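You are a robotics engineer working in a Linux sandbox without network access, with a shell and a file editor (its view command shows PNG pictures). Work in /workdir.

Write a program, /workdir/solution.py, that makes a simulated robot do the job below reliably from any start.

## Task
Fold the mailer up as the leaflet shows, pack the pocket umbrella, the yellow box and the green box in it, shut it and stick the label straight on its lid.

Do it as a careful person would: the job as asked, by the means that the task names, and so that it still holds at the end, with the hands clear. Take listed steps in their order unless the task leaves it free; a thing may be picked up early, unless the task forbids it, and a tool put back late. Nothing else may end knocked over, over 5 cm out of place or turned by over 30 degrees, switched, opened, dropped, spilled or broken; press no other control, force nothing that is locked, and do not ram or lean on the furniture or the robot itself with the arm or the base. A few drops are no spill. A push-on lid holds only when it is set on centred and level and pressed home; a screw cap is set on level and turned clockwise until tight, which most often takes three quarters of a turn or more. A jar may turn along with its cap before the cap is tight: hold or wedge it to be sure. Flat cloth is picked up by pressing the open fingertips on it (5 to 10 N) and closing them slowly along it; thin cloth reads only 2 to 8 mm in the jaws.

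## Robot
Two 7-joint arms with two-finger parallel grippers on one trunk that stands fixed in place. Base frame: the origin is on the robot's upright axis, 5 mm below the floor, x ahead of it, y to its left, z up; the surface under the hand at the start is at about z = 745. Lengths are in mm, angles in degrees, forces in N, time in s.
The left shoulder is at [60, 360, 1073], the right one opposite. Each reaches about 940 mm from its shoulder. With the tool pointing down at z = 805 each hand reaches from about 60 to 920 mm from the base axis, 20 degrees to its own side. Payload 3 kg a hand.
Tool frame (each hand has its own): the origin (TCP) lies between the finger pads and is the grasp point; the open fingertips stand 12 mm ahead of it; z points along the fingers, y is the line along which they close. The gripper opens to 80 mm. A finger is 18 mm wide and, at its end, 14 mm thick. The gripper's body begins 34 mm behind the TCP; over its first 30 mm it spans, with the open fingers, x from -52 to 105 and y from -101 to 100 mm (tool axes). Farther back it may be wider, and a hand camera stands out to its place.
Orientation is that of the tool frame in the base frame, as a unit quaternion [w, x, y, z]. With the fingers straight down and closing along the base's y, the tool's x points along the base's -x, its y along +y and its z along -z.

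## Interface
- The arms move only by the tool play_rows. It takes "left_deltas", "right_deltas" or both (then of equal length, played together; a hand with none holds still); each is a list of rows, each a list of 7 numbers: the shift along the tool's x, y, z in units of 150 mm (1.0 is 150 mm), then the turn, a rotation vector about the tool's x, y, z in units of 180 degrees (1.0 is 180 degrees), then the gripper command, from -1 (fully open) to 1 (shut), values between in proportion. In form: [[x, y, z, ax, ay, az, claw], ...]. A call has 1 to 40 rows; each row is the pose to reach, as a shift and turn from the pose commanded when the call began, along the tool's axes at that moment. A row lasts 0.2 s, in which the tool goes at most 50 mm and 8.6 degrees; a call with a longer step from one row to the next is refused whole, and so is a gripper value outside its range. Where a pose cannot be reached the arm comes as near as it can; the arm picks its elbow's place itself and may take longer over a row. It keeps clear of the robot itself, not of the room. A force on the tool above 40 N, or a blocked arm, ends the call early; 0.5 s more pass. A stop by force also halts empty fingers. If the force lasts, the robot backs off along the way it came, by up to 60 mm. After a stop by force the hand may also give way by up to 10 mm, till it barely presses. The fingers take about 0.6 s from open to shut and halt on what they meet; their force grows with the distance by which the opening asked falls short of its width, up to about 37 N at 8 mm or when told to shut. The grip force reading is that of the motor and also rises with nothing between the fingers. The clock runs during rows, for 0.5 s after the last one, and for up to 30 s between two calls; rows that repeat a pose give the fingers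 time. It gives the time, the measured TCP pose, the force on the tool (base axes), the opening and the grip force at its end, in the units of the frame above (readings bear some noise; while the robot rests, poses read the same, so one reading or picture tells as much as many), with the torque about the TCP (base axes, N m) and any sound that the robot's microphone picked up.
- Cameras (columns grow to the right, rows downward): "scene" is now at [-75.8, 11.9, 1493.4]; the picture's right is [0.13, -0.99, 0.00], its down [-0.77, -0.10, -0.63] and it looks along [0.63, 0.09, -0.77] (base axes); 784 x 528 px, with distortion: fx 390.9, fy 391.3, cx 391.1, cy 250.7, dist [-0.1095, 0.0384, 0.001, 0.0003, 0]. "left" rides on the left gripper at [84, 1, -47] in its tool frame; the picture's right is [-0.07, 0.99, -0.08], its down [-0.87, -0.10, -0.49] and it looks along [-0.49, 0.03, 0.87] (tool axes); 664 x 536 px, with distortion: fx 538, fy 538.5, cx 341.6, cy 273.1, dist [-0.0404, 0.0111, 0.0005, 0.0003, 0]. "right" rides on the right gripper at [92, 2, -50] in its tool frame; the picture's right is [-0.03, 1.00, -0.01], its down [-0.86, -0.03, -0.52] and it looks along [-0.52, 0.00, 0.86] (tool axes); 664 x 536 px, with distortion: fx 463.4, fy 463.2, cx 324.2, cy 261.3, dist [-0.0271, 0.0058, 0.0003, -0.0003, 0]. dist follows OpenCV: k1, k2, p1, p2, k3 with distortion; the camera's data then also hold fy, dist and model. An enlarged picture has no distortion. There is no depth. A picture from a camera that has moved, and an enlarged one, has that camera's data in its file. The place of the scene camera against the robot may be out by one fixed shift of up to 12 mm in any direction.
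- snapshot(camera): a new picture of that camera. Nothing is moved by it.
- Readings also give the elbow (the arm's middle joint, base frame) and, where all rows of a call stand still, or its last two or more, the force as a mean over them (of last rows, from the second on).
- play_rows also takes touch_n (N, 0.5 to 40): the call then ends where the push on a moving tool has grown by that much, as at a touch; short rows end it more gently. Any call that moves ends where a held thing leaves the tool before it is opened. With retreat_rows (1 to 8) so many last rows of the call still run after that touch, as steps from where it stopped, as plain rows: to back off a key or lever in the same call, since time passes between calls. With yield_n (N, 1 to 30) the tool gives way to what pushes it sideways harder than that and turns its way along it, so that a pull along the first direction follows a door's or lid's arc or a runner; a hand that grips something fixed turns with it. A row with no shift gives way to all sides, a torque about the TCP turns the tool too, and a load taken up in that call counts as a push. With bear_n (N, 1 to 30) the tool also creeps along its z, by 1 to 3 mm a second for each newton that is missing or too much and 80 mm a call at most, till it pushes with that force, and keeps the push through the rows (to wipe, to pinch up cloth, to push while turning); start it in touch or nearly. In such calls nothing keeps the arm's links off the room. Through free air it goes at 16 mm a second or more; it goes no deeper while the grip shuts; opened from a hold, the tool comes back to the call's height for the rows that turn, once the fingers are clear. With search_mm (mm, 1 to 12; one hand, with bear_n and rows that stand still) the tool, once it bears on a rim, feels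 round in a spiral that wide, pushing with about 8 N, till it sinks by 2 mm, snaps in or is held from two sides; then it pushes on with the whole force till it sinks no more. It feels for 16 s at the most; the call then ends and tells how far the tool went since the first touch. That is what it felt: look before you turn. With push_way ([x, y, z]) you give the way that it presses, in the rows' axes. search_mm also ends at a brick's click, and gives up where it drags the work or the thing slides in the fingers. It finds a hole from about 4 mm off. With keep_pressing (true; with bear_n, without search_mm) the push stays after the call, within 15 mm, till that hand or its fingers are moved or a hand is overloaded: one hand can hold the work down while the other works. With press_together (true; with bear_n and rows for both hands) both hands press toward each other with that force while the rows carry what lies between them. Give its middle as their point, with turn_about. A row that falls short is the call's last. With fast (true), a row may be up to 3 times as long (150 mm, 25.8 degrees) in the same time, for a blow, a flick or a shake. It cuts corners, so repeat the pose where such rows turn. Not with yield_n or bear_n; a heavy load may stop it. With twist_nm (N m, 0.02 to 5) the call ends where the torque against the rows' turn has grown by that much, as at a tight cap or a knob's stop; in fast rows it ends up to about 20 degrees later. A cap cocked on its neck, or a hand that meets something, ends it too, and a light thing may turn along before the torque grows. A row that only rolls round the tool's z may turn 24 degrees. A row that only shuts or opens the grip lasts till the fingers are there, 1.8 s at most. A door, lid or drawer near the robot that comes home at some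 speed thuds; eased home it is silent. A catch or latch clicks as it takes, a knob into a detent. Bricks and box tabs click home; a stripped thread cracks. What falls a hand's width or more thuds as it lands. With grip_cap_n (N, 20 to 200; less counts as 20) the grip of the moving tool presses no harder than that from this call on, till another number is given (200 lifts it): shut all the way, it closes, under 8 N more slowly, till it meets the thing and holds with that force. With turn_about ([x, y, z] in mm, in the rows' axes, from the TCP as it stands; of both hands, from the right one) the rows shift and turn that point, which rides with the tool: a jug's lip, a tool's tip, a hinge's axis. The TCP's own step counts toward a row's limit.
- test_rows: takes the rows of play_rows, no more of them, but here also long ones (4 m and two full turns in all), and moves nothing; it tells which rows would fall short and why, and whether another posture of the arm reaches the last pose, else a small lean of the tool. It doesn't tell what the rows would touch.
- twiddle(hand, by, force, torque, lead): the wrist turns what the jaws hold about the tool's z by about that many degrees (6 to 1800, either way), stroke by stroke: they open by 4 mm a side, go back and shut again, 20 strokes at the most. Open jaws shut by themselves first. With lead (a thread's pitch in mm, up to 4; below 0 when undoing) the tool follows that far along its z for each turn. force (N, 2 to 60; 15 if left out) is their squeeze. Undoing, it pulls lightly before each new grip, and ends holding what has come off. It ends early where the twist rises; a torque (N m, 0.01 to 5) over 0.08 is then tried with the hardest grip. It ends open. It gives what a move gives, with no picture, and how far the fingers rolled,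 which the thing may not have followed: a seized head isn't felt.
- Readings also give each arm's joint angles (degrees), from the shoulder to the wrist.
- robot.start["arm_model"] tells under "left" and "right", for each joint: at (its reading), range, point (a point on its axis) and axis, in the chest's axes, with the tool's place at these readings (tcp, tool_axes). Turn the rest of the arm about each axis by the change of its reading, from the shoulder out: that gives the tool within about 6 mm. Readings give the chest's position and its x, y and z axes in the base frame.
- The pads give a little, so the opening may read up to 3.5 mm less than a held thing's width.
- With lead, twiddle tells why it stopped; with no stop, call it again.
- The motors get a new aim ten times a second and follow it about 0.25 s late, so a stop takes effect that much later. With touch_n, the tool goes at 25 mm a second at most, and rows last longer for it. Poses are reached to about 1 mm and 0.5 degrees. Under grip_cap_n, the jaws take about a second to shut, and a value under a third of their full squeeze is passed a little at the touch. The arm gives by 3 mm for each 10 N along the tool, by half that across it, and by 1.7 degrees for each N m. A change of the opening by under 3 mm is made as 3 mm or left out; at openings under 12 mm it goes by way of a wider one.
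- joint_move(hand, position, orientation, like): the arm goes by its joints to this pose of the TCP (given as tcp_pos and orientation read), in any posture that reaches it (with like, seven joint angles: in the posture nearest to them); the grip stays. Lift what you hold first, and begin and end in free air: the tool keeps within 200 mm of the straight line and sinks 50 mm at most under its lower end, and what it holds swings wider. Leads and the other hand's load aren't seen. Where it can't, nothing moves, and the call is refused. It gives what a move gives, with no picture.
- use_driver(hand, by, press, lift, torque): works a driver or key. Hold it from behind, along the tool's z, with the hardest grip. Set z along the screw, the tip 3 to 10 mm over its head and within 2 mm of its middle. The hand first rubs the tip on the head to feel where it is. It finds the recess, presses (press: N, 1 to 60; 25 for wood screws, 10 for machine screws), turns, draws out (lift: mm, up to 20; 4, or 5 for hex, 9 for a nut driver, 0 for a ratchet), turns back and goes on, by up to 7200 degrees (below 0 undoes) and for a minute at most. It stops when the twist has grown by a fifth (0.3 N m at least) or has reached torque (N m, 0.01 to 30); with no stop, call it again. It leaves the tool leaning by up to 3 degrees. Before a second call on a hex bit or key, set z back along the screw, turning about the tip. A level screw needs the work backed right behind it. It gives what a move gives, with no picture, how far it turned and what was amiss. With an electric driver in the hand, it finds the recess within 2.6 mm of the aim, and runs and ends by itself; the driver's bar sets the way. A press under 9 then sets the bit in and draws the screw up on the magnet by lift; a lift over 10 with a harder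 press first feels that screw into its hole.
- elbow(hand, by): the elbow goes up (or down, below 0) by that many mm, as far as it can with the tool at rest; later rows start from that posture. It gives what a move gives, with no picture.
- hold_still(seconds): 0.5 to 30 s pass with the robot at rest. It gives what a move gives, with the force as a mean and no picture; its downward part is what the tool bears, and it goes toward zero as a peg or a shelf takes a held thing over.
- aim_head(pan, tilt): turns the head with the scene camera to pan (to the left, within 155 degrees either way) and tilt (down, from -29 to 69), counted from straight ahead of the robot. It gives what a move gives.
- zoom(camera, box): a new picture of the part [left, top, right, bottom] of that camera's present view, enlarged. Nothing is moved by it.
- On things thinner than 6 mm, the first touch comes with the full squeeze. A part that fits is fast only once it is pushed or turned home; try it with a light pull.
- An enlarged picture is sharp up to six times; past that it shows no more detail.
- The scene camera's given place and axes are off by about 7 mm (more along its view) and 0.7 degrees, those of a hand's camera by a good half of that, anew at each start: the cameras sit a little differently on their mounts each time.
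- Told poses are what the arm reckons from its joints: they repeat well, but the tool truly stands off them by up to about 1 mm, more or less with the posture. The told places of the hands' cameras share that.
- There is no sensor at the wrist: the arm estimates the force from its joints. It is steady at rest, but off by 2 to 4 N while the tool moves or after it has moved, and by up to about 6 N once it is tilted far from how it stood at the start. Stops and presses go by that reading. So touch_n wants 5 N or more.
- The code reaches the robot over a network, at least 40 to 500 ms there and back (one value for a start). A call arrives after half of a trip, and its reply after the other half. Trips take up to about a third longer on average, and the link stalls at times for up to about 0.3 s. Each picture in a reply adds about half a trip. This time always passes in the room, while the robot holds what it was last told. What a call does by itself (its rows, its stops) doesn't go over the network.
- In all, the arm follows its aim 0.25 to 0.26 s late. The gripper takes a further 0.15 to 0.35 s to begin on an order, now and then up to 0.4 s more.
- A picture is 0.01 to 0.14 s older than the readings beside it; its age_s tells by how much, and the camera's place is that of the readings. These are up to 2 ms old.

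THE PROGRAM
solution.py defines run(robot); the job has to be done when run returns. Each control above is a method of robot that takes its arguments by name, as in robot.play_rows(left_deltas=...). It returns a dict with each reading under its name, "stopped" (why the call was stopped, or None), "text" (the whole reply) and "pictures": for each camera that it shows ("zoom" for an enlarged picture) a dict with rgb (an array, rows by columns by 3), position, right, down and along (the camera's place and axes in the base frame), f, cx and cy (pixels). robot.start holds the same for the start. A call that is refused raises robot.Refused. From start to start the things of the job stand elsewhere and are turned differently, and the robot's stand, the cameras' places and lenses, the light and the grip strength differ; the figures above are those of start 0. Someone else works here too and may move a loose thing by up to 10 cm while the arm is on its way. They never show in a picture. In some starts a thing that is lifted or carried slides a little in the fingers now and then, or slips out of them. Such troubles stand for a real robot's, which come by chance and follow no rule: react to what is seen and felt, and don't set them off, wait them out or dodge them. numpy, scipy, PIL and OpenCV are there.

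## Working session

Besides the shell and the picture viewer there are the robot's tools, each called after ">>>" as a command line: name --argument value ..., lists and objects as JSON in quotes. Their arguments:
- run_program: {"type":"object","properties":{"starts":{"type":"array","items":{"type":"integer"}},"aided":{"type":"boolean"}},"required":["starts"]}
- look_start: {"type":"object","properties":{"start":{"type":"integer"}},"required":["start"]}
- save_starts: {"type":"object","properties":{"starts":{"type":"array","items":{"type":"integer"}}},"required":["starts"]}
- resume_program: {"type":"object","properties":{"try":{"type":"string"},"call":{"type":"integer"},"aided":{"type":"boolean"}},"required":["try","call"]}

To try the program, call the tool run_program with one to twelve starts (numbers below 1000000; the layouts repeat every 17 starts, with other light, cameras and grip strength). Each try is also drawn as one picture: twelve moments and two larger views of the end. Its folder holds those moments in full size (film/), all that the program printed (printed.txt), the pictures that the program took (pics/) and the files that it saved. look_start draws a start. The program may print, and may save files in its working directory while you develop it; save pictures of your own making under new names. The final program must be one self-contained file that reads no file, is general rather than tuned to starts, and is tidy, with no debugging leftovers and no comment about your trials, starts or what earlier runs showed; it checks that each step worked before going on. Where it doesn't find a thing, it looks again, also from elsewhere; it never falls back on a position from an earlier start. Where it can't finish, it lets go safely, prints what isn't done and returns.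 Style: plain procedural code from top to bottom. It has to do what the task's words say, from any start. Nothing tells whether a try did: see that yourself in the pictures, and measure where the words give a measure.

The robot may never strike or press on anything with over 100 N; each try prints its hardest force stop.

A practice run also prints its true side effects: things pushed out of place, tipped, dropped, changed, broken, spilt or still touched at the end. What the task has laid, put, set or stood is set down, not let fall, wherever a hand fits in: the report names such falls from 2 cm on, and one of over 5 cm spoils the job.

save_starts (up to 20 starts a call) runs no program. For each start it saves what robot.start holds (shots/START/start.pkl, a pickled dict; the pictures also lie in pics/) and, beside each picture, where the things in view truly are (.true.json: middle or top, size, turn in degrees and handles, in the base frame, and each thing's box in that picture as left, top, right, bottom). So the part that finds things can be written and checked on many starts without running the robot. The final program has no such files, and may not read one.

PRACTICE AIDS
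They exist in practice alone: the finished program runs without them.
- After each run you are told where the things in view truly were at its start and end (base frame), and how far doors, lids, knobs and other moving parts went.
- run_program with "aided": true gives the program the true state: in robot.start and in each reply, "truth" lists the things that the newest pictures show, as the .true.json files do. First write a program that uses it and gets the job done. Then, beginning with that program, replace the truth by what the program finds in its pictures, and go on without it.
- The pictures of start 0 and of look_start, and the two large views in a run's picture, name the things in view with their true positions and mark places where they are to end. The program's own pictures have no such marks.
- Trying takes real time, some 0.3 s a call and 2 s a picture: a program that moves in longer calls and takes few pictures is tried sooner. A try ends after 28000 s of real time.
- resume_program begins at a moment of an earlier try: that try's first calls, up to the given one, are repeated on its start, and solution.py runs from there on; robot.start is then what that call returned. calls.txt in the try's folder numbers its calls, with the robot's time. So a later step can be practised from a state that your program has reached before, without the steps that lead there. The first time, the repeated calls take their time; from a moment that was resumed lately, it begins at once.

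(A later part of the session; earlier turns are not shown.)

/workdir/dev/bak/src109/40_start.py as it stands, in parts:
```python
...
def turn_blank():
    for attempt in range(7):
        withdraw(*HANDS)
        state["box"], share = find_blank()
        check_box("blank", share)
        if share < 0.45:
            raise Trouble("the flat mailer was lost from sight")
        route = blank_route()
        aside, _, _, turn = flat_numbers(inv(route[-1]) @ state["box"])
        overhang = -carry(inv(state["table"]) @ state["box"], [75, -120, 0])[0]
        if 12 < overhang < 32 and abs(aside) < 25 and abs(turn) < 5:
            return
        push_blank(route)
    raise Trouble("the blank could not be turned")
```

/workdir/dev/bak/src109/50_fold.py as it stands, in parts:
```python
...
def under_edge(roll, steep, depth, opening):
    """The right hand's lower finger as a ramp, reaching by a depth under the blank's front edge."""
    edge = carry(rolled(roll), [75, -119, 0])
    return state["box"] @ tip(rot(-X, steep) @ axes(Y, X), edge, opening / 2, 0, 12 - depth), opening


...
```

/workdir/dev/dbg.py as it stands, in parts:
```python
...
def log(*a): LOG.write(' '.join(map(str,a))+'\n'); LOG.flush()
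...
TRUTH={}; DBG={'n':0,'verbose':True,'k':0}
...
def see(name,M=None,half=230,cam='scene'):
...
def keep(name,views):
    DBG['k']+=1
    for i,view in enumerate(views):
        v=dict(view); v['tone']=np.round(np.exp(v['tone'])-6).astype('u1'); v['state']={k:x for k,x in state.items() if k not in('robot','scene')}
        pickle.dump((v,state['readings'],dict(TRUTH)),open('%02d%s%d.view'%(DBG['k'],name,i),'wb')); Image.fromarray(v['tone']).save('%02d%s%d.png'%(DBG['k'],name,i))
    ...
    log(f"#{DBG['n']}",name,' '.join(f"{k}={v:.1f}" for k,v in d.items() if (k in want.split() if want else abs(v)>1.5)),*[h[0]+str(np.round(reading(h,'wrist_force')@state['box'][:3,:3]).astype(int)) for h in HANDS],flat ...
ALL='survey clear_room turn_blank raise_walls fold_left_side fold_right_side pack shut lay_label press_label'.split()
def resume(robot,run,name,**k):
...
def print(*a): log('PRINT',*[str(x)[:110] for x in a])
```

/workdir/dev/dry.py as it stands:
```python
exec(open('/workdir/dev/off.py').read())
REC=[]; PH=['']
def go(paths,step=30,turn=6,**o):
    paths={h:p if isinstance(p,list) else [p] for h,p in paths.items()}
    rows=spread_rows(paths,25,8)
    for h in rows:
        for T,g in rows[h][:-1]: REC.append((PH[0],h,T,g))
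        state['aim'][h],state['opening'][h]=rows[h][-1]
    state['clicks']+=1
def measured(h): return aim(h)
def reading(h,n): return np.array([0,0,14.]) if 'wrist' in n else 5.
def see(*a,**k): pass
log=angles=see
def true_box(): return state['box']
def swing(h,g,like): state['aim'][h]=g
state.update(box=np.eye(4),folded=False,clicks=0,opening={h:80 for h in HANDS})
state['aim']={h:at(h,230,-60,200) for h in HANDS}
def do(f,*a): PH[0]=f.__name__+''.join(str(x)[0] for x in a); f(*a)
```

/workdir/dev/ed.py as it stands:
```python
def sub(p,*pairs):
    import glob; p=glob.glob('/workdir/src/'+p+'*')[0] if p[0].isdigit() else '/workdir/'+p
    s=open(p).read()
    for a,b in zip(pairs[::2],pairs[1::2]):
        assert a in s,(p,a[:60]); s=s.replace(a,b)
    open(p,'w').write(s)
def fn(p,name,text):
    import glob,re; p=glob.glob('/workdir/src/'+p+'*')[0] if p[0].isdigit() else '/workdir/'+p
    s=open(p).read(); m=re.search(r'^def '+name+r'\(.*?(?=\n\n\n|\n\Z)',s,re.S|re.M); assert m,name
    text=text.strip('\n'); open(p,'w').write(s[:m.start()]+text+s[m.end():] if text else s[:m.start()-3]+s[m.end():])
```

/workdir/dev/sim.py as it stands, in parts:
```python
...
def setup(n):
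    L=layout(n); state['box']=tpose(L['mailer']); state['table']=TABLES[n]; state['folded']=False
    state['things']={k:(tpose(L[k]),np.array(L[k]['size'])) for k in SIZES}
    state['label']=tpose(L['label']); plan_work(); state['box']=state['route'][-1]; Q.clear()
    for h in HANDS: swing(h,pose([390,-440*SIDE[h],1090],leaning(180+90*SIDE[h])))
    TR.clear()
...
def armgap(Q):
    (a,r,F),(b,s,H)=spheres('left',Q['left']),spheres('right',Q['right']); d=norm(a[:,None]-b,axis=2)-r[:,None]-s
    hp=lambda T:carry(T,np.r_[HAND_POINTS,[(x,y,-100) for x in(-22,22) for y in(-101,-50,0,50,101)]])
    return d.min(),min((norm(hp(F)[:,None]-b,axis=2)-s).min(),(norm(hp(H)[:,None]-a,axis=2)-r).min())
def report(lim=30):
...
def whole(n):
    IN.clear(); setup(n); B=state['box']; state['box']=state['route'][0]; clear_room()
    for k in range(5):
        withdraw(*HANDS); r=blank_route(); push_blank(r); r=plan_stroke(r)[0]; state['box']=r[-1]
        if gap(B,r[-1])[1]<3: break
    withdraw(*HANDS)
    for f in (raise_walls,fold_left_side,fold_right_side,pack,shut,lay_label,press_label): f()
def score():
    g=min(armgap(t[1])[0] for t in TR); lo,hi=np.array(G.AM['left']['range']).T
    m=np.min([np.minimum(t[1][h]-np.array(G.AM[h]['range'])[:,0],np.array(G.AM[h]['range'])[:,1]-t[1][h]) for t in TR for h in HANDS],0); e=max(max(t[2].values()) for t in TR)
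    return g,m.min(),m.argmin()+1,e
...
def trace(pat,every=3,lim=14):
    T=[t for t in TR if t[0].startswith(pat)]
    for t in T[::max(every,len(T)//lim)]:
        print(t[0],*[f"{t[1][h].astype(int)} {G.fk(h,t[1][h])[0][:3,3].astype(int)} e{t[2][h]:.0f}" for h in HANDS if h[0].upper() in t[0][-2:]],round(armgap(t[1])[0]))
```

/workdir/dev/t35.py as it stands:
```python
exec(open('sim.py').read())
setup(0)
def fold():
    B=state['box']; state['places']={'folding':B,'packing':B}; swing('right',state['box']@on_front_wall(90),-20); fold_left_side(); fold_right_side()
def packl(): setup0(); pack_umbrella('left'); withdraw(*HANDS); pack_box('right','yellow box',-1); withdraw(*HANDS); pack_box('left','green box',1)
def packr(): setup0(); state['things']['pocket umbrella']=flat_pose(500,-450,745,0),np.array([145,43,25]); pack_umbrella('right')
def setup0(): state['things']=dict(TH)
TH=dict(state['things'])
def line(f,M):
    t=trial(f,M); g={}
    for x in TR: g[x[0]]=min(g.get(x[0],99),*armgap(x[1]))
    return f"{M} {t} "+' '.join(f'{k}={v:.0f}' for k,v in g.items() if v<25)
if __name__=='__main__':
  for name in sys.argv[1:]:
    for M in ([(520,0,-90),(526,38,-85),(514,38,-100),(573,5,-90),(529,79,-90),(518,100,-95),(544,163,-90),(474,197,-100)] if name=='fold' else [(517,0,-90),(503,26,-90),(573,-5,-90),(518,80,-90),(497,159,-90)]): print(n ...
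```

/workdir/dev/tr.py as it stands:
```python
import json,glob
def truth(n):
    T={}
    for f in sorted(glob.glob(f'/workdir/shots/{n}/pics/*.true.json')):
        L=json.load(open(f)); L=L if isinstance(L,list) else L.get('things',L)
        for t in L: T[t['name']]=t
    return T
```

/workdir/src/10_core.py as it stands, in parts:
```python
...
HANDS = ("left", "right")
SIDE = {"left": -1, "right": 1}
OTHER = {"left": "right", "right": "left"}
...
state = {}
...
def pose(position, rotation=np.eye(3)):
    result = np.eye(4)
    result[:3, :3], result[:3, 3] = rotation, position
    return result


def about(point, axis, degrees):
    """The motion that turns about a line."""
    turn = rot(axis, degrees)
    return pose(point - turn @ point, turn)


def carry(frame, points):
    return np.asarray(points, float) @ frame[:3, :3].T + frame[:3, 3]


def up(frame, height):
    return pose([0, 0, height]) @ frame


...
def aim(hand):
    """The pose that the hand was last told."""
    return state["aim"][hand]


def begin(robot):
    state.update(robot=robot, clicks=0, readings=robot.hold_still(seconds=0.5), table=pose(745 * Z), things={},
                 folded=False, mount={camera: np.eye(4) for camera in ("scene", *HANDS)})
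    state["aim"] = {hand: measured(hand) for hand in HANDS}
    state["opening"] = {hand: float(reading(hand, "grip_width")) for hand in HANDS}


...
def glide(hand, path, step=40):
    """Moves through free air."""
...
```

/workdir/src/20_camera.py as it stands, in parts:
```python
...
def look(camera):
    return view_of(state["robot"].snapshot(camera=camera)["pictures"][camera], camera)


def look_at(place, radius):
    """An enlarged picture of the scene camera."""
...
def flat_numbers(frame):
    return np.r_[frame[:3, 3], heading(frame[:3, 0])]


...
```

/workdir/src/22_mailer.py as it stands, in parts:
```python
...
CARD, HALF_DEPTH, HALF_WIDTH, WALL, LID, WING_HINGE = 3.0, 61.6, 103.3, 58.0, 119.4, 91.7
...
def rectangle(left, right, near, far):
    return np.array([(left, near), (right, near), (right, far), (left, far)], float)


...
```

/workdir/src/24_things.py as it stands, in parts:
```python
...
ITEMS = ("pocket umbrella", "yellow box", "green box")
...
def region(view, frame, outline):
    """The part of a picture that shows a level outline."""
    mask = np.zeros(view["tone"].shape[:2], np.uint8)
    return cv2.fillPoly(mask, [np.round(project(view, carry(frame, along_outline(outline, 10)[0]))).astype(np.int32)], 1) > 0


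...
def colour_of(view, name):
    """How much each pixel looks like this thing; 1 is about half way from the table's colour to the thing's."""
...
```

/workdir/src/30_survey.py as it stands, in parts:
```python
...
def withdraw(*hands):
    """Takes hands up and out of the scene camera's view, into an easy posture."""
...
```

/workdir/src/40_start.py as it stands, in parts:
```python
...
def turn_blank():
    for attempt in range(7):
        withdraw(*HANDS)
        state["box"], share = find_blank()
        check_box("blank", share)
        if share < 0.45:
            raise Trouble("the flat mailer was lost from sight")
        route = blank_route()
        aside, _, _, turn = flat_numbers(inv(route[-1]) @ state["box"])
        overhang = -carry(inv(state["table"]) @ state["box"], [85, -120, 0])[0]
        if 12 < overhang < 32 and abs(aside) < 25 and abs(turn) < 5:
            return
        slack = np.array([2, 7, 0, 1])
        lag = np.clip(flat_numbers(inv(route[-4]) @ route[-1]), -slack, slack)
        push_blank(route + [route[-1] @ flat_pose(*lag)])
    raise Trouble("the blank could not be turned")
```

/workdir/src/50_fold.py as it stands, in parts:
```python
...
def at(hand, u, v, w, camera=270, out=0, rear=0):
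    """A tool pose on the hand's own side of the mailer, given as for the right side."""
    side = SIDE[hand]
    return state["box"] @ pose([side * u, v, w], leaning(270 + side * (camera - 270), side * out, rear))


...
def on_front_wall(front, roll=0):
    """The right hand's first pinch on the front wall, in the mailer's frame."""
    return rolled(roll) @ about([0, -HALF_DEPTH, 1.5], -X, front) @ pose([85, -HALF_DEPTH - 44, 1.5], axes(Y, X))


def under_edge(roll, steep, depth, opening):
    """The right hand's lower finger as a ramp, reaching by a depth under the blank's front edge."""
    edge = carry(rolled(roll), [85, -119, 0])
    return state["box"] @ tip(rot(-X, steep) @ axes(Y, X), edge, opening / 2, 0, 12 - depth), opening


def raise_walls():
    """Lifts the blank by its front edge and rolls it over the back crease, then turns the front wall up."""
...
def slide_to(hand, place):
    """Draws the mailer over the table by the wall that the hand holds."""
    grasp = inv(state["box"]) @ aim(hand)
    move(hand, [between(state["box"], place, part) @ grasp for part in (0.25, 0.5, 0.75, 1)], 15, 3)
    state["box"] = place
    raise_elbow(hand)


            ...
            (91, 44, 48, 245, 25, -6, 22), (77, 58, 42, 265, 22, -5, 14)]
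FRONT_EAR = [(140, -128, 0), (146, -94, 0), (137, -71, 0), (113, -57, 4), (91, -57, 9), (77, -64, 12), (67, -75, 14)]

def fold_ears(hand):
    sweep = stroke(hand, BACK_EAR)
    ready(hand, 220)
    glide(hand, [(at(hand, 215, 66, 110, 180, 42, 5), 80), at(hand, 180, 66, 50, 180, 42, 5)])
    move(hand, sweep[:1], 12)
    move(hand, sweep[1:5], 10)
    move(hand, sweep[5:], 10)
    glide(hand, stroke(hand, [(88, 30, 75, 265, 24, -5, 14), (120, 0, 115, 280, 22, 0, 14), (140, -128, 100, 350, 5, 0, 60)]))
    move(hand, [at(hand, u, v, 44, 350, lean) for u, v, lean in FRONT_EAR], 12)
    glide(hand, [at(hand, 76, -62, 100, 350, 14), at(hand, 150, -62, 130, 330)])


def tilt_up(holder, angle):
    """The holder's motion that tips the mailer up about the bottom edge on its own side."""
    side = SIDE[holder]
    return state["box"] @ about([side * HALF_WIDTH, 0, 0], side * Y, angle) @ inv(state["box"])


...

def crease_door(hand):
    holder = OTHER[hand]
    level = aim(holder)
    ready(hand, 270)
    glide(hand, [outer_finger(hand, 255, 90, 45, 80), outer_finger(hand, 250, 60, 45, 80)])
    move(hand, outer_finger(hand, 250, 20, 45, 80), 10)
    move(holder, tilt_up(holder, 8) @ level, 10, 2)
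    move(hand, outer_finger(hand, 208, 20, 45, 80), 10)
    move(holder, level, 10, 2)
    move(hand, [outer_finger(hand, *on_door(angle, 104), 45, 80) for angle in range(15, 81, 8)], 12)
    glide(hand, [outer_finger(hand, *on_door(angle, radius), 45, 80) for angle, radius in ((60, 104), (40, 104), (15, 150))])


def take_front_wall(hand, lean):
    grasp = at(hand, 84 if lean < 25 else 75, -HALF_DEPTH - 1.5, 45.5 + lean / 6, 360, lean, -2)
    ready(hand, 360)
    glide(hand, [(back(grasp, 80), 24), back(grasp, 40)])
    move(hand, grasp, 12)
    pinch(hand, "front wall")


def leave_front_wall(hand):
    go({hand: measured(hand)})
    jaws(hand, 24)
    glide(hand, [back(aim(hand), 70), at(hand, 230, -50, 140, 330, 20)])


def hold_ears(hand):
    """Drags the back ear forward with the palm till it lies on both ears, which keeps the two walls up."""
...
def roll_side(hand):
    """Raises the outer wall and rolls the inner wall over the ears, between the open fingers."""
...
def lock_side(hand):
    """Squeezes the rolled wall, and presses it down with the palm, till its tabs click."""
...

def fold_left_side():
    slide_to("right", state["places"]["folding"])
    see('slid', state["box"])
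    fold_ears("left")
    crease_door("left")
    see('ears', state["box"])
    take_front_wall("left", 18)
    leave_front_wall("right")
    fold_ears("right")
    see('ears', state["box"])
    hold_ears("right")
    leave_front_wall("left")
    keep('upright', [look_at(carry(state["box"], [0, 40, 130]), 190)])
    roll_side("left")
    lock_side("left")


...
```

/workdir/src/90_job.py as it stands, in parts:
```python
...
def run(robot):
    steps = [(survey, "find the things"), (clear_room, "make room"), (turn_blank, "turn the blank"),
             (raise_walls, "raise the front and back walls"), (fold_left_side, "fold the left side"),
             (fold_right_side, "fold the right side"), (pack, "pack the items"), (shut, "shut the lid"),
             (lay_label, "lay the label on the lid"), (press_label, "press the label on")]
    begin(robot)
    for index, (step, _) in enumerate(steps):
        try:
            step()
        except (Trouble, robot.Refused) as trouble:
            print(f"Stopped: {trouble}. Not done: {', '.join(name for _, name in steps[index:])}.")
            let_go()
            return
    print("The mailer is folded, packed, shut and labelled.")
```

```bash
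cd /workdir; cat src/22_mailer.py; sed -n 60,118p src/20_camera.py
```

```text
# ---------------------------------------------------------------- seeing the mailer
# The mailer's frame: u to the right, v toward the lid, w up, from the table under the bottom panel's middle.

CARD, HALF_DEPTH, HALF_WIDTH, WALL, LID, WING_HINGE = 3.0, 61.6, 103.3, 58.0, 119.4, 91.7
BLANK_MIDDLE = np.array([0, 45, 0])


def rectangle(left, right, near, far):
    return np.array([(left, near), (right, near), (right, far), (left, far)], float)


def list_panels():
    """Each panel's parent, a point and the axis of its crease, and its outline in the flat blank."""
    flap = [(87.5, 239), (87.5, 269.5), (84.5, 280.5), (76.5, 288), (66, 291)]
    ear = [(100, 65), (157.7, 65), (157.7, 101.5), (133, 115.5), (100, 117.5)]
    wing = [(92, 123), (100, 123), (111, 128.5), (119, 136), (126.5, 146), (134.5, 159), (141, 172), (141, 215), (92, 233)]
    panels = {"bottom": ("table", (0, 0), X, rectangle(-HALF_WIDTH, HALF_WIDTH, -HALF_DEPTH, HALF_DEPTH)),
              "front wall": ("bottom", (0, -HALF_DEPTH), -X, rectangle(-100, 100, -119.8, -HALF_DEPTH)),
              "back wall": ("bottom", (0, HALF_DEPTH), X, rectangle(-100, 100, HALF_DEPTH, 119.6)),
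              "lid": ("back wall", (0, 119.6), X, rectangle(-93, 93, 119.6, 239)),
              "flap": ("lid", (0, 239), X, np.array(flap + [(-u, v) for u, v in flap[::-1]]))}
    for hand, side in SIDE.items():
        for name, parent, crease, outline in (
                ("front ear", "front wall", 100, [(u, -v) for u, v in ear[::-1]]), ("back ear", "back wall", 100, ear),
                ("wing", "lid", WING_HINGE, wing), ("outer wall", "bottom", HALF_WIDTH, rectangle(HALF_WIDTH, 161.5, -63.3, 63.3)),
                ("wall top", hand + " outer wall", 161.3, rectangle(161.3, 168, -59.5, 59.5)),
                ("inner wall", hand + " wall top", 168, [(168, -59.5), (224.5, -56.3), (224.5, 56.3), (168, 59.5)])):
            panels[f"{hand} {name}"] = parent, (side * crease, 0), -side * Y, (np.array(outline) * [side, 1])[::side]
    return panels


PANELS = list_panels()
TRAY = {name: 90 if name.startswith(HANDS) else 88 for name in PANELS if "wall" in name or "ear" in name}
SHUT = {**TRAY, "lid": 92, "flap": 90, "left wing": 90, "right wing": 90}
RIMS = {name: along_outline(panel[3], 5, 1.5) for name, panel in PANELS.items()}


def panel_frames(frame, folds):
    """The frames of the panels' middle planes."""
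    frames = {"table": frame @ pose(CARD / 2 * Z)}
    for name, (parent, crease, axis, _) in PANELS.items():
        frames[name] = frames[parent] @ about([*crease, 0], axis, folds[name]) if name in folds else frames[parent]
    return frames


def rims(view, frames):
    """Points on all panels' edges, and the directions in which the camera sees past them."""
    points = np.vstack([carry(frames[name], rim[0]) for name, rim in RIMS.items()])
    normals = np.vstack([rim[1] @ frames[name][:3, :3].T for name, rim in RIMS.items()])
    faces = np.vstack([np.tile(frames[name][:3, 2], (len(rim[0]), 1)) for name, rim in RIMS.items()])
    outward = np.cross(np.cross(faces, normals), points - view["pose"][:3, 3])
    outward *= (np.copysign(1, np.sum(outward * normals, 1)) / norm(outward, axis=1))[:, None]
    return points + faces * np.copysign(CARD / 2, np.sum(outward * faces, 1))[:, None], outward


def on_silhouette(view, frames):
    covered = np.zeros(view["tone"].shape[:2], np.uint8)
    for name, (*_, outline) in PANELS.items():
        corners = project(view, carry(frames[name], np.c_[outline, np.zeros(len(outline))]))
        cv2.fillPoly(covered, [np.round(corners).astype(np.int32)], 1)
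    points, outward = rims(view, frames)
    hidden, seen = sample(view, covered, points + outward * [[[4]], [[7]]])
    return seen.all(0) & ~hidden.any(0)


def mailer_edges(view, frames, reach):
    """Which rim points show against the background, at which pixels, and how many should."""
    expected = np.flatnonzero(on_silhouette(view, frames))
    if len(expected) < 10:
        raise Trouble("the mailer is out of view")
    points, outward = rims(view, frames)
    pixels, falls = find_edges(view, warmth(view), points[expected], outward[expected], reach)
    return expected[falls > 0.04], pixels[falls > 0.04], len(expected)


def rim_misfit(view, frames, edges):
    points, outward = rims(view, frames)
    return misfit(view, points[edges[0]], outward[edges[0]], edges[1])


def fit_mailer(views, frame, freedom, folds={}, loose=(), reaches=(14, 8, 4, 3)):
    """Fits the mailer's pose, within a freedom in mm and degrees, and its loose folds.

    Also gives the share of the silhouette that then fits."""
    def unpack(numbers):
        return frame @ nudge(numbers[:6] * freedom), {**folds, **{name: folds.get(name, 0) + 20 * change
                                                                  for name, change in zip(loose, numbers[6:])}}

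    def errors(numbers):
        frames = panel_frames(*unpack(numbers))
        return np.concatenate([rim_misfit(view, frames, found) for view, found in zip(views, edges)])

    numbers = np.zeros(6 + len(loose))
    for reach in reaches:
        edges = [mailer_edges(view, panel_frames(*unpack(numbers)), reach) for view in views]
        numbers = least_squares(lambda trial: np.r_[errors(trial), trial], numbers, loss="cauchy", f_scale=reach / 4,
                                max_nfev=15).x
    return *unpack(numbers), np.sum(abs(errors(numbers)) < 1.5) / sum(found[2] for found in edges)


def from_above(view, image, frame, xs, ys):
    return sample(view, image, carry(frame, np.stack(np.broadcast_arrays(xs[:, None], ys, 0), -1)))


def search_blank(view, height):
    """The flat blank's rough pose: where its outline agrees best with the picture's edges."""
    xs, ys = np.arange(100, 1100, 4.0), np.arange(-700, 700, 4.0)
    image, seen = from_above(view, warmth(view), pose(height * Z), xs, ys)
    slope = np.stack(np.gradient(blurred(image, 1.2)), -1) * seen[..., None]
    slope /= np.hypot(norm(slope, axis=2), 0.02)[..., None]
    found = []
    for turn in range(0, 360, 4):
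        shape = np.zeros((135, 135), np.float32)
        for *_, outline in PANELS.values():
            cells = (outline - BLANK_MIDDLE[:2]) @ rot(Z, turn)[:2, :2].T / 4 + 67
            cv2.fillPoly(shape, [np.round(cells[:, ::-1]).astype(np.int32)], 1)
        _, score, _, (column, row) = cv2.minMaxLoc(cv2.matchTemplate(slope, np.stack(np.gradient(shape), -1), cv2.TM_CCORR))
        found.append((score, xs[row + 67], ys[column + 67], height, turn))
    return flat_pose(*max(found)[1:]) @ pose(-BLANK_MIDDLE)


def fit_cameras(views, frame, height_doubt):
    """Fits the cameras' mounts and the flat blank's pose to several views of it."""
    edges = [mailer_edges(view, panel_frames(fit_mailer([view], frame, [15, 15, 15, 1, 1, 3], reaches=(25, 14, 8, 4))[0], {}), 3)
             for view in views]
    doubt = {"scene": [10, 10, 14, 0.7, 0.7, 0.7], "left": [4, 4, 4, 0.4, 0.4, 0.4], "right": [4, 4, 4, 0.4, 0.4, 0.4]}

    def unpack(numbers):
        mounts = {camera: nudge(part * doubt[camera]) for camera, part in zip(doubt, numbers[4:].reshape(3, 6))}
        return frame @ flat_pose(*numbers[:4] * [30, 30, height_doubt, 3]), mounts

    def errors(numbers):
        blank, mounts = unpack(numbers)
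        return np.concatenate([rim_misfit(dict(view, pose=view["told"] @ mounts[view["camera"]]), panel_frames(blank, {}), found)
                               for view, found in zip(views, edges)] + [numbers / 4] * 64)

    frame, state["mount"] = unpack(least_squares(errors, np.zeros(22), loss="soft_l1", max_nfev=30).x)
    return frame
    return cv2.GaussianBlur(image, (0, 0), width)


def warmth(view):
    """High on cardboard, low on the table, whatever the light."""
    return blurred(view["tone"] @ np.float32([0.7, 0.3, -1]), 0.8)


def brightness(view):
    return blurred(view["tone"].mean(2), 0.6)


def flat_pose(x, y, z, turn):
    return pose([x, y, z], rot(Z, turn))


def flat_numbers(frame):
    return np.r_[frame[:3, 3], heading(frame[:3, 0])]


def nudge(numbers):
    """A small motion: a shift and a rotation vector in degrees."""
    return pose(numbers[:3], Rotation.from_rotvec(np.radians(numbers[3:])).as_matrix())


def along_outline(corners, spacing, margin=0):
    """Points on an anticlockwise outline, and its outward normals there."""
    corners = np.c_[corners, np.zeros(len(corners))]
    points, normals = [], []
    for first, second in zip(corners, np.roll(corners, -1, 0)):
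        length = norm(second - first)
        count = int(round((length - 2 * margin) / spacing))
        for index in range(count):
            points.append(first + unit(second - first) * (length / 2 + spacing * (index - (count - 1) / 2)))
            normals.append(np.cross(unit(second - first), Z))
    return np.array(points), np.array(normals)


def find_edges(view, image, points, normals, reach):
    """Where the image falls most steeply along each normal: the pixels, and the size of each fall."""
    scale = np.median(norm(project(view, points + normals) - project(view, points), axis=1))
    count = int(2 * reach * scale) + 6
    offsets = np.arange(-count, count + 1) / (2 * scale)
    lines = points[:, None] + offsets[:, None] * normals[:, None]
    aside = np.cross(normals, unit(view["pose"][:3, 3] - points.mean(0)))[:, None] / scale
    values = np.mean([sample(view, image, lines + step * aside)[0] for step in (-2, -1, 0, 1, 2)], 0)
    falls = -gaussian_filter1d(values, 2, axis=1, order=1)[:, 4:-4] * 7
    rows, best = np.arange(len(points)), falls[:, 1:-1].argmax(1) + 1
    before, peak, after = (falls[rows, best + step] for step in (-1, 0, 1))
    shift = np.clip((after - before) / np.maximum(4 * peak - 2 * before - 2 * after, 1e-9), -1, 1)
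    pixels = project(view, points + normals * (offsets[best + 4] + shift / (2 * scale))[:, None])
    return pixels, peak * (peak > np.maximum(before, after)) * in_picture(view, pixels, 4)


def misfit(view, points, normals, pixels):
    """How far the pixels lie beyond the points along their normals, in mm."""
    start = project(view, points)
    outward = project(view, points + normals) - start
    return np.sum((pixels - start) * outward, 1) / np.maximum(np.sum(outward ** 2, 1), 1e-6)
```

```bash
cd /workdir; cat > dev/e37.py <<'E'
def run(robot):
    begin(robot); withdraw(*HANDS); state['scene']=look('scene'); keep('leaf',[look_at(np.array(TRUTH['leaflet']['centre']),190)])
E
dev/mk e37
```

```text
(no output)
```

>>> run_program --starts '[14]' --aided true

```text
start 14: the program crashed; ended at 9 s after 4 calls; force stops 0; side effects: none; picture: runs/119_start14/film.png
truly, at the start (base frame, mm): mailer middle [429.0, -67.0, 748.0], turned -90.0 degrees; pocket umbrella middle [711.0, 260.0, 760.0], turned 83.0 degrees; mailer inside top [433.0, -67.0, 750.0], turned -90.0 degrees; yellow box middle [376.0, -401.0, 758.0], turned 104.0 degrees; green box middle [483.0, 343.0, 759.0], turned 50.0 degrees; label middle [503.0, -400.0, 822.0], turned -118.0 degrees; mailer right back ear middle [519.0, -194.0, 748.0], turned to 0.0 degrees (shut 90.0, open 0.0); label feeder middle [537.0, -418.0, 784.0], turned -118.0 degrees; mailer right inner wall middle [430.0, -264.0, 748.0], turned to 0.0 degrees (shut 90.0, open 0.0); mailer right wall top middle [430.0, -232.0, 748.0], turned to 0.0 degrees (shut 90.0, open 0.0); mailer right lid wing middle [610.0, -180.0, 748.0], turned to 0.0 degrees (shut 90.0, open 0.0); mailer right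 outer wall middle [430.0, -200.0, 748.0], turned to 0.0 degrees (shut 90.0, open 0.0); mailer back wall middle [520.0, -67.0, 748.0], turned to -0.0 degrees (shut 90.0, open 0.0); mailer right front ear middle [340.0, -195.0, 748.0], turned to -0.0 degrees (shut 90.0, open 0.0); mailer lid middle [609.0, -66.0, 748.0], turned to -0.0 degrees (shut 90.0, open 0.0); mailer left back ear middle [518.0, 60.0, 748.0], turned to 0.0 degrees (shut 90.0, open 0.0)
truly, at the end (base frame, mm): mailer middle [429.0, -67.0, 748.0], turned -90.0 degrees; pocket umbrella middle [711.0, 260.0, 760.0], turned 83.0 degrees; mailer inside top [433.0, -67.0, 750.0], turned -90.0 degrees; yellow box middle [376.0, -401.0, 758.0], turned 104.0 degrees; green box middle [483.0, 343.0, 759.0], turned 50.0 degrees; label middle [503.0, -400.0, 822.0], turned -118.0 degrees; label feeder middle [537.0, -418.0, 784.0], turned -118.0 degrees; mailer right inner wall middle [430.0, -264.0, 748.0], turned to 0.0 degrees (shut 90.0, open 0.0); mailer right wall top middle [430.0, -232.0, 748.0], turned to 0.0 degrees (shut 90.0, open 0.0); mailer right outer wall middle [430.0, -200.0, 748.0], turned to 0.0 degrees (shut 90.0, open 0.0); mailer right front ear middle [340.0, -195.0, 748.0], turned to -0.0 degrees (shut 90.0, open 0.0); mailer right back ear middle [519.0, -194.0, 748.0], turned to 0.0 degrees (shut 90.0, open 0.0)
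truly, parts that move: mailer right back ear turns from 90 (shut) to 0 (open) degrees: 0 at the start, 0 to 0 on the way, 0 at the end; mailer right inner wall turns from 90 (shut) to 0 (open) degrees: 0 at the start, 0 to 0 on the way, 0 at the end; mailer right wall top turns from 90 (shut) to 0 (open) degrees: 0 at the start, 0 to 0 on the way, 0 at the end; mailer right lid wing turns from 90 (shut) to 0 (open) degrees: 0 at the start, 0 to 0 on the way, 0 at the end; mailer right outer wall turns from 90 (shut) to 0 (open) degrees: 0 at the start, 0 to 0 on the way, 0 at the end; mailer back wall turns from 90 (shut) to 0 (open) degrees: -0 at the start, -0 to -0 on the way, -0 at the end; mailer right front ear turns from 90 (shut) to 0 (open) degrees: -0 at the start, -0 to -0 on the way, -0 at the end; mailer lid turns from 90 (shut) to 0 (open) degrees: -0 at the start, -0 to -0 on the way, -0 at the end
Traceback (most recent call last):
  File "solution.py", line 1682, in run
    try: f(robot)
         ~^^^^^^^
  File "solution.py", line 1733, in run
    begin(robot); withdraw(*HANDS); state['scene']=look('scene'); keep('leaf',[look_at(np.array(TRUTH['leaflet']['centre']),190)])
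                                                                                                ~~~~~^^^^^^^^^^^
KeyError: 'leaflet'

During handling of the above exception, another exception occurred:

Traceback (most recent call last):
  File "solution.py", line 1684, in run
    import traceback; log('EXC',repr(e)[:300],[(t.name,t.lineno) for t in traceback.extract_tb(e.__traceback__)[1:]]); see('exc',state['box'],400)
                                                                                                                                 ~~~~~^^^^^^^
KeyError: 'box'
```

```bash
cd /workdir; dev/lg; cp runs/119*/01leaf0.png pics/v.png
```

```text
/workdir/runs/119_start14
EXC KeyError('leaflet') [('run', 1733)]cp: cannot stat 'runs/119*/01leaf0.png': No such file or directory
```

View /workdir/pics/v.png

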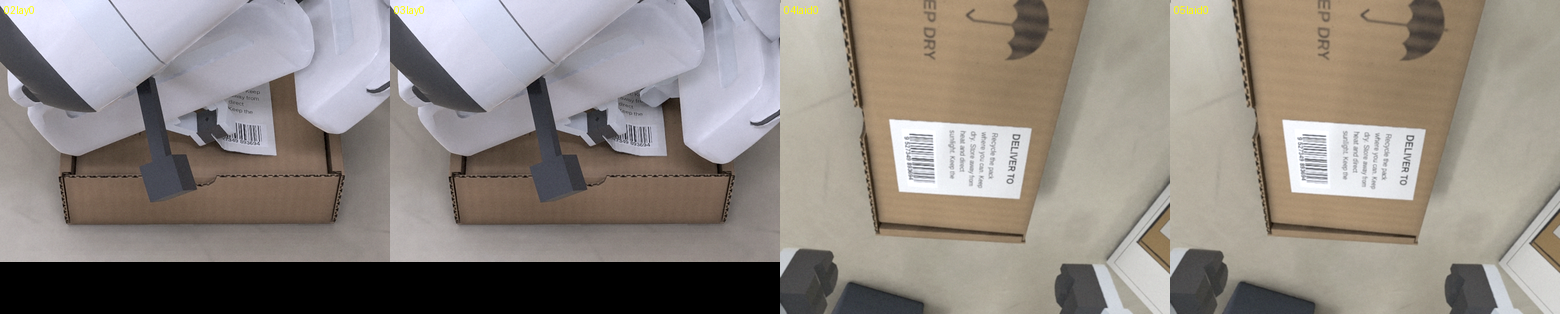

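```bash
cd /workdir; cat > dev/e37.py <<'E'
def run(robot):
    begin(robot); withdraw(*HANDS); state['scene']=look('scene'); keep('leaf',[look_at(np.array([859,-85,879]),190)])
E
dev/mk e37
```

```text
(no output)
```

>>> run_program --starts '[14]' --aided true

```text
start 14: the program ran to its end; ended at 10 s after 5 calls; force stops 0; side effects: none; picture: runs/120_start14/film.png
truly, at the start (base frame, mm): mailer middle [429.0, -67.0, 748.0], turned -90.0 degrees; pocket umbrella middle [711.0, 260.0, 760.0], turned 83.0 degrees; mailer inside top [433.0, -67.0, 750.0], turned -90.0 degrees; yellow box middle [376.0, -401.0, 758.0], turned 104.0 degrees; green box middle [483.0, 343.0, 759.0], turned 50.0 degrees; label middle [503.0, -400.0, 822.0], turned -118.0 degrees; mailer right back ear middle [519.0, -194.0, 748.0], turned to 0.0 degrees (shut 90.0, open 0.0); label feeder middle [537.0, -418.0, 784.0], turned -118.0 degrees; mailer right inner wall middle [430.0, -264.0, 748.0], turned to 0.0 degrees (shut 90.0, open 0.0); mailer right wall top middle [430.0, -232.0, 748.0], turned to 0.0 degrees (shut 90.0, open 0.0); mailer right lid wing middle [610.0, -180.0, 748.0], turned to 0.0 degrees (shut 90.0, open 0.0); mailer right outer wall middle [430.0, -200.0, 748.0], turned to 0.0 degrees (shut 90.0, open 0.0); mailer back wall middle [520.0, -67.0, 748.0], turned to -0.0 degrees (shut 90.0, open 0.0); mailer right front ear middle [340.0, -195.0, 748.0], turned to -0.0 degrees (shut 90.0, open 0.0); mailer lid middle [609.0, -66.0, 748.0], turned to -0.0 degrees (shut 90.0, open 0.0); mailer left back ear middle [518.0, 60.0, 748.0], turned to 0.0 degrees (shut 90.0, open 0.0)
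truly, at the end (base frame, mm): mailer middle [429.0, -67.0, 748.0], turned -90.0 degrees; pocket umbrella middle [711.0, 260.0, 760.0], turned 83.0 degrees; mailer inside top [433.0, -67.0, 750.0], turned -90.0 degrees; yellow box middle [376.0, -401.0, 758.0], turned 104.0 degrees; green box middle [483.0, 343.0, 759.0], turned 50.0 degrees; label middle [503.0, -400.0, 822.0], turned -118.0 degrees; label feeder middle [537.0, -418.0, 784.0], turned -118.0 degrees; mailer right inner wall middle [430.0, -264.0, 748.0], turned to 0.0 degrees (shut 90.0, open 0.0); mailer right wall top middle [430.0, -232.0, 748.0], turned to 0.0 degrees (shut 90.0, open 0.0); mailer right outer wall middle [430.0, -200.0, 748.0], turned to 0.0 degrees (shut 90.0, open 0.0); mailer right front ear middle [340.0, -195.0, 748.0], turned to -0.0 degrees (shut 90.0, open 0.0); mailer right back ear middle [519.0, -194.0, 748.0], turned to 0.0 degrees (shut 90.0, open 0.0)
truly, parts that move: mailer right back ear turns from 90 (shut) to 0 (open) degrees: 0 at the start, 0 to 0 on the way, 0 at the end; mailer right inner wall turns from 90 (shut) to 0 (open) degrees: 0 at the start, 0 to 0 on the way, 0 at the end; mailer right wall top turns from 90 (shut) to 0 (open) degrees: 0 at the start, 0 to 0 on the way, 0 at the end; mailer right lid wing turns from 90 (shut) to 0 (open) degrees: 0 at the start, 0 to 0 on the way, 0 at the end; mailer right outer wall turns from 90 (shut) to 0 (open) degrees: 0 at the start, 0 to 0 on the way, 0 at the end; mailer back wall turns from 90 (shut) to 0 (open) degrees: -0 at the start, -0 to -0 on the way, -0 at the end; mailer right front ear turns from 90 (shut) to 0 (open) degrees: -0 at the start, -0 to -0 on the way, -0 at the end; mailer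 lid turns from 90 (shut) to 0 (open) degrees: -0 at the start, -0 to -0 on the way, -0 at the end
```

```bash
cd /workdir; cp runs/120*/01leaf0.png pics/v.png
```

```text
(no output)
```

View /workdir/pics/v.png

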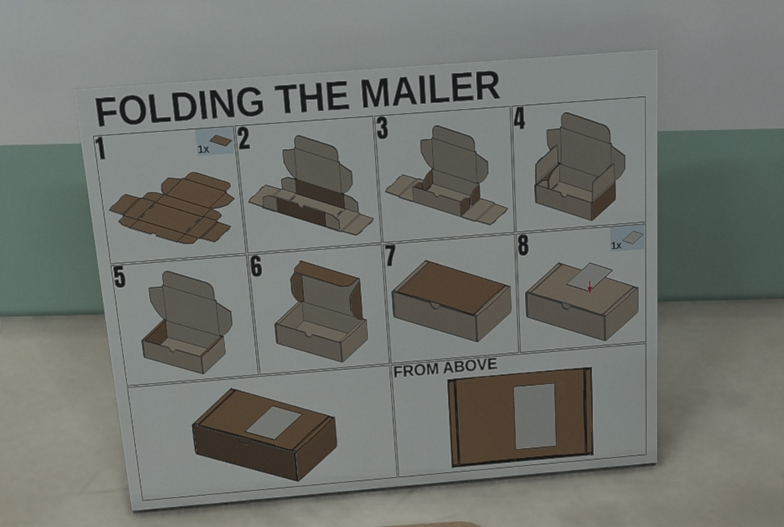

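```bash
cd /workdir/dev; cp -r ../src bak/src118; python3 - <<'E'
exec(open('/workdir/dev/ed.py').read())
t=open('/workdir/src/50_fold.py').read()
t=t[:t.index('def fold_left_side():')]+'''def hand_over(hand, lean):
    take_front_wall(hand, lean)
    leave_front_wall(OTHER[hand])


def fold_all_ears():
    slide_to("right", state["places"]["folding"])
    see('slid', state["box"])
    fold_ears("left")
    hand_over("left", 32)
    fold_ears("right")
    see('ears', state["box"])


def fold_right_side():
    crease_door("right", 225)
    keep('door', [look_at(carry(state["box"], [0, 30, 80]), 260)])
    hand_over("right", 6)
    hold_ears("left")
    leave_front_wall("right")
    keep('upright', [look_at(carry(state["box"], [0, 30, 80]), 260)])
    roll_side("right")
    lock_side("right")
    glide("left", [up(aim("left"), 70), at("left", 200, -40, 140, 290, 20)])


def fold_left_side():
    take_front_wall("right", 32)
    crease_door("left", HALF_WIDTH)
    keep('door', [look_at(carry(state["box"], [0, 30, 80]), 260)])
    roll_side("left")
    lock_side("left")
    slide_to("right", state["places"]["packing"])
    leave_front_wall("right")
    state["folded"] = True
'''
open('/workdir/src/50_fold.py','w').write(t)
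fn('50','tilt_up','''def tilt_up(holder, edge):
    """The holder's motion that tips the mailer up about the edge on which its own side rests."""
    side = SIDE[holder]
    return state["box"] @ about([side * edge, 0, 0], side * Y, np.degrees(48 / (edge + 225))) @ inv(state["box"])
''')
sub('50','def crease_door(hand):','def crease_door(hand, edge):','tilt_up(holder, 8)','tilt_up(holder, edge)','84 if lean < 25 else 75','75','pose([85, -HALF','pose([75, -HALF','[85, -119, 0]','[75, -119, 0]')
sub('40','[85, -120, 0]','[75, -120, 0]')
sub('90','''(fold_left_side, "fold the left side"),
             (fold_right_side, "fold the right side"), (pack, "pack the items"), (shut, "shut the lid"),''','''(fold_all_ears, "fold the ears in"),
             (fold_right_side, "fold the right side"), (fold_left_side, "fold the left side"),
             (pack, "pack the items"), (shut, "shut the lid"),''')
E
sed -i 's/raise_walls fold_left_side fold_right_side/raise_walls fold_all_ears fold_right_side fold_left_side/' dbg.py; sed -i 's/raise_walls,fold_left_side,fold_right_side/raise_walls,fold_all_ears,fold_right_side,fold_left_side/' sim.py; sed -i 's/fold_left_side(); fold_right_side()/fold_all_ears(); fold_right_side(); fold_left_side()/' t35.py
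cat > t45.py <<'E'
exec(open('sim.py').read())
for n in range(17):
    setup(n); raise_walls(); fold_all_ears(); fold_right_side(); fold_left_side(); print(n,flat_numbers(state['places']['folding'])[[0,1,3]].astype(int),np.round(score()),report(22))
E
python3 t45.py
```

```text
0 [526  53 -85] [22. 11.  4.  0.] {}
1 [518  28 -89] [25. 13.  4.  0.] {}
2 [ 514   38 -100] [17. 15.  4.  0.] {'roll_sideR gap': 21, 'roll_sideL gap': 17}
3 [529  79 -89] [14. 12.  4.  0.] {'roll_sideL gap': 13, 'lock_sideL gap': 20}
4 [518  99 -95] [ 6. 11.  4.  0.] {'roll_sideL gap': 5, 'lock_sideL gap': 12}
5 [517   0 -89] [30. 16.  4.  0.] {}
6 [521  48 -89] [21. 12.  4.  0.] {'roll_sideL gap': 20}
7 [524  24 -89] [27. 15.  4.  0.] {}
8 [518   5 -89] [32.  8.  4.  0.] {}
9 [544 162 -89] [-1. 11.  4.  0.] {'roll_sideL gap': -1, 'lock_sideL gap': 11}
10 [525  37 -85] [26. 13.  4.  0.] {}
11 [ 473  197 -100] [-13.   1.   6.   0.] {'fold_earsL lj4': 3, 'fold_earsL gap': 5, 'crease_doorR rj6': 1, 'roll_sideL gap': -13, 'lock_sideL gap': 6}
12 [522  44 -89] [22. 13.  4.  0.] {'roll_sideL gap': 21}
13 [573   5 -89] [19. 22.  4.  0.] {'raise_wallsR hgap': 8, 'raise_wallsR gap': 18, 'raise_wallsL hgap': 7}
14 [517  56 -95] [16. 13.  4.  0.] {'roll_sideL gap': 15}
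15 [517   1 -89] [33. 16.  4.  0.] {}
16 [510  46 -89] [20. 11.  4.  0.] {'roll_sideL gap': 19}
```

```bash
cd /workdir/dev; sed -i 's/take_front_wall("right", 32)/take_front_wall("right", 40)/' ../src/50_fold.py; python3 t45.py | grep -v '{}'; cat > t48.py <<'E'
exec(open('sim.py').read())
setup(11); raise_walls(); fold_all_ears(); 
for t in TR:
    if t[0]=='fold_earsL' and armgap(t[1])[0]<18: print(carry(inv(t[3]),G.fk('left',t[1]['left'])[0][:3,3]).astype(int),t[1]['left'].astype(int),t[1]['right'].astype(int),int(armgap(t[1])[0]))
TR.clear(); fold_right_side(); trace('crease_doorR',2,8); fold_left_side()
for t in TR:
    if t[0]=='roll_sideL' and armgap(t[1])[0]<18: print(carry(inv(t[3]),G.fk('left',t[1]['left'])[0][:3,3]).astype(int),t[1]['left'].astype(int),t[1]['right'].astype(int),int(armgap(t[1])[0]))
E
python3 t48.py
```

```text
2 [ 514   38 -100] [21. 15.  4.  0.] {'roll_sideR gap': 21}
11 [ 473  197 -100] [5. 4. 4. 0.] {'fold_earsL lj4': 3, 'fold_earsL gap': 5}
13 [573   5 -89] [19. 22.  4.  0.] {'raise_wallsR hgap': 8, 'raise_wallsR gap': 18, 'raise_wallsL hgap': 7}
[-91 -57  43] [-21  15  28 157  10   9 -94] [ 53  34   2 115  -2  30 -22] 14
[-76 -64  44] [-28  16  35 158  15   8 -98] [ 53  34   2 115  -2  30 -22] 9
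[-66 -74  44] [ -33   16   42  160   19    8 -102] [ 53  34   2 115  -2  30 -22] 8
[-71 -68  71] [ -40   10   50  160   24   14 -104] [ 53  34   2 115  -2  30 -22] 5
[-75 -62 100] [ -46    2   56  158   31   22 -109] [ 53  34   2 115  -2  30 -22] 8
[-94 -62 107] [ -46    0   55  159   28   22 -102] [ 53  34   2 115  -2  30 -22] 15
crease_doorR [ 41   2   0 147  11  24  42] [403 -41 895] e0 258
crease_doorR [ 34   7  10 145  81  15 -22] [412 -35 878] e0 248
crease_doorR [ 30  12   9 142 112  27 -57] [418 -29 852] e0 292
crease_doorR [ 30  21   8 138 120  29 -68] [419 -26 797] e0 293
crease_doorR [ 33  24  10 132 120  26 -64] [426  18 804] e0 245
crease_doorR [ 33  20  12 132 115  22 -56] [430  37 843] e0 224
crease_doorR [ 35  19  14 128 110  19 -48] [436  69 871] e0 193
crease_doorR [ 35  20  14 127 109  18 -46] [438  81 874] e0 181
crease_doorR [ 33  20  12 132 115  22 -56] [430  38 844] e0 223
crease_doorR [ 30  18   9 139 118  28 -64] [419 -25 816] e0 289
```

```bash
cd /workdir/dev; python3 - <<'E'
exec(open('/workdir/dev/ed.py').read())
sub('50','(113, -57, 4), (91, -57, 9), (77, -64, 12), (67, -75, 14)]','(113, -57, 5), (91, -57, 12), (77, -64, 16), (67, -75, 18)]','at(hand, 76, -62, 100, 350, 14), at(hand, 150, -62, 130, 330)','at(hand, 80, -62, 100, 350, 20), at(hand, 150, -62, 130, 330, 8)')
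E
python3 t45.py | grep -v '{}'; cat off.py; cat > t49.py <<'E'
exec(open('off.py').read())
import glob
for f in sorted(glob.glob('/workdir/runs/11[0128]_*/*locate0.view')):
    v,r,T=pickle.load(open(f,'rb')); state.update(v['state']); v['tone']=np.log(v['tone'].astype('f4')+6)
    rim = up(state["box"], WALL); opening=region(v, rim, rectangle(-93, 93, -58, 58))
    s=[np.mean(colour_of(v,n)[opening]>l) for n,l in zip(ITEMS,(1.3,.9,.9))]
    if f.endswith('02locate0.view') or 'last' not in dir() or last!=f[:26]: print(); print(f[14:25],end=' '); last=f[:26]
    print('/'.join('%d'%round(100*x) for x in s),end='  ')
E
python3 t49.py
```

```text
2 [ 514   38 -100] [21. 15.  4.  0.] {'roll_sideR gap': 21}
11 [ 473  197 -100] [12.  4.  4.  0.] {'fold_earsL lj4': 3, 'fold_earsL gap': 12}
13 [573   5 -89] [19. 22.  4.  0.] {'raise_wallsR hgap': 8, 'raise_wallsR gap': 18, 'raise_wallsL hgap': 7}
# load src for offline use, with geo as G
import sys,glob; sys.path.insert(0,'/workdir/dev')
import geo as G
for f in sorted(glob.glob('/workdir/src/*.py')): exec(open(f).read())
def check(hand,path,q=None):
    out=G.follow(hand,[p[0] if isinstance(p,tuple) else p for p in path],q); sh=np.array([60,-360*SIDE[hand],1073])
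    d=[norm(G.fk(hand,q)[1][4]-sh) for q,e in out]
    return f"err {max(e for q,e in out):.0f} margin {min(G.margin(hand,q) for q,e in out):.0f} wrist {min(d):.0f}-{max(d):.0f} q0 {out[0][0]} q1 {out[-1][0]}"
import pickle,time,os
from tr import truth
from PIL import Image
state['mount']={c:np.eye(4) for c in('scene','left','right')}
NS=sorted(int(d) for d in os.listdir('/workdir/shots'))
def shot(n): s=pickle.load(open(f'/workdir/shots/{n}/start.pkl','rb')); return {c:view_of(p,c) for c,p in s['pictures'].items()}
_T={}
def layout(n):
    if n%17 not in _T:
        _T[n%17]={}
        for m in NS:
            if m%17==n%17: _T[n%17].update(truth(m))
    return _T[n%17]
def tpose(t): return flat_pose(*t['centre'][:2],t['foot_top_z'][0],t['yaw'])
def rgb(view):
    x=np.exp(view['tone'])-6; return np.ascontiguousarray((255*np.clip(x/np.percentile(x,99),0,1)**.8).astype('u1'))
def tiles(ims,cols=4,w=400):
    ims=[cv2.resize(i,(w,int(i.shape[0]*w/i.shape[1])),interpolation=cv2.INTER_AREA) for i in ims]; h=max(i.shape[0] for i in ims)
    G.show([np.pad(i,((0,h-i.shape[0]),(0,0),(0,0))) for i in ims],cols)
np.set_printoptions(precision=1,suppress=True,linewidth=200)
def runs(p): return sorted(glob.glob(f'/workdir/runs/{p}*'))
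def kept(d,name):
    v,r,T=pickle.load(open(f'{d}/{name}.view','rb')); v['tone']=np.log(v['tone'].astype('f4')+6); v['T']=T; v['r']=r; return v

110_start3/ 0/0/0  34/0/0  34/8/0  33/8/9  33/8/9  33/8/8  
110_start3/ 35/6/8  0/0/0  
110_start7/ 0/0/0  33/0/0  32/8/0  32/8/7  32/8/7  32/8/7  
110_start7/ 20/8/6  0/0/0  
110_start9/ 1/0/0  
110_start9/ 1/0/0  1/0/0  
110_start9/ 1/0/0  
110_start9/ 1/0/0  
110_start9/ 1/0/0  
110_start9/ 1/0/0  
110_start9/ 1/0/0  
110_start9/ 1/0/0  
111_start13 0/0/0  34/0/0  33/7/0  34/7/8  34/7/8  34/7/8  42/6/7  0/0/0  
111_start14 0/0/0  34/0/0  32/7/0  31/7/8  31/7/8  31/7/8  38/6/7  0/0/0  
111_start15 0/0/0  34/0/0  34/7/0  36/7/7  36/7/7  36/7/7  39/5/6  0/0/0  
112_start10 0/0/0  32/0/0  32/6/0  31/6/8  31/6/7  32/7/7  41/5/6  0/0/0  
112_start5/ 0/0/0  34/0/0  33/7/0  32/7/11  31/7/11  32/7/10  36/6/9  0/0/0  
118_start11 1/0/0  41/0/0  41/8/0  43/8/7  43/8/8  44/8/7  38/6/6  1/0/0  
118_start12 0/0/0  34/0/0  34/0/0  34/7/0  36/7/6  36/7/6  36/7/6  41/6/4  0/0/0  
118_start6/ 0/5/0  31/2/0  31/2/0  31/2/0  30/2/9  30/2/9  30/3/9  31/5/7  
118_start6/ 0/1/0  
118_start9/ 1/0/0  41/0/0  40/6/0  44/6/7  44/6/7  45/6/7  37/4/5  
118_start9/ 0/0/0  
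```

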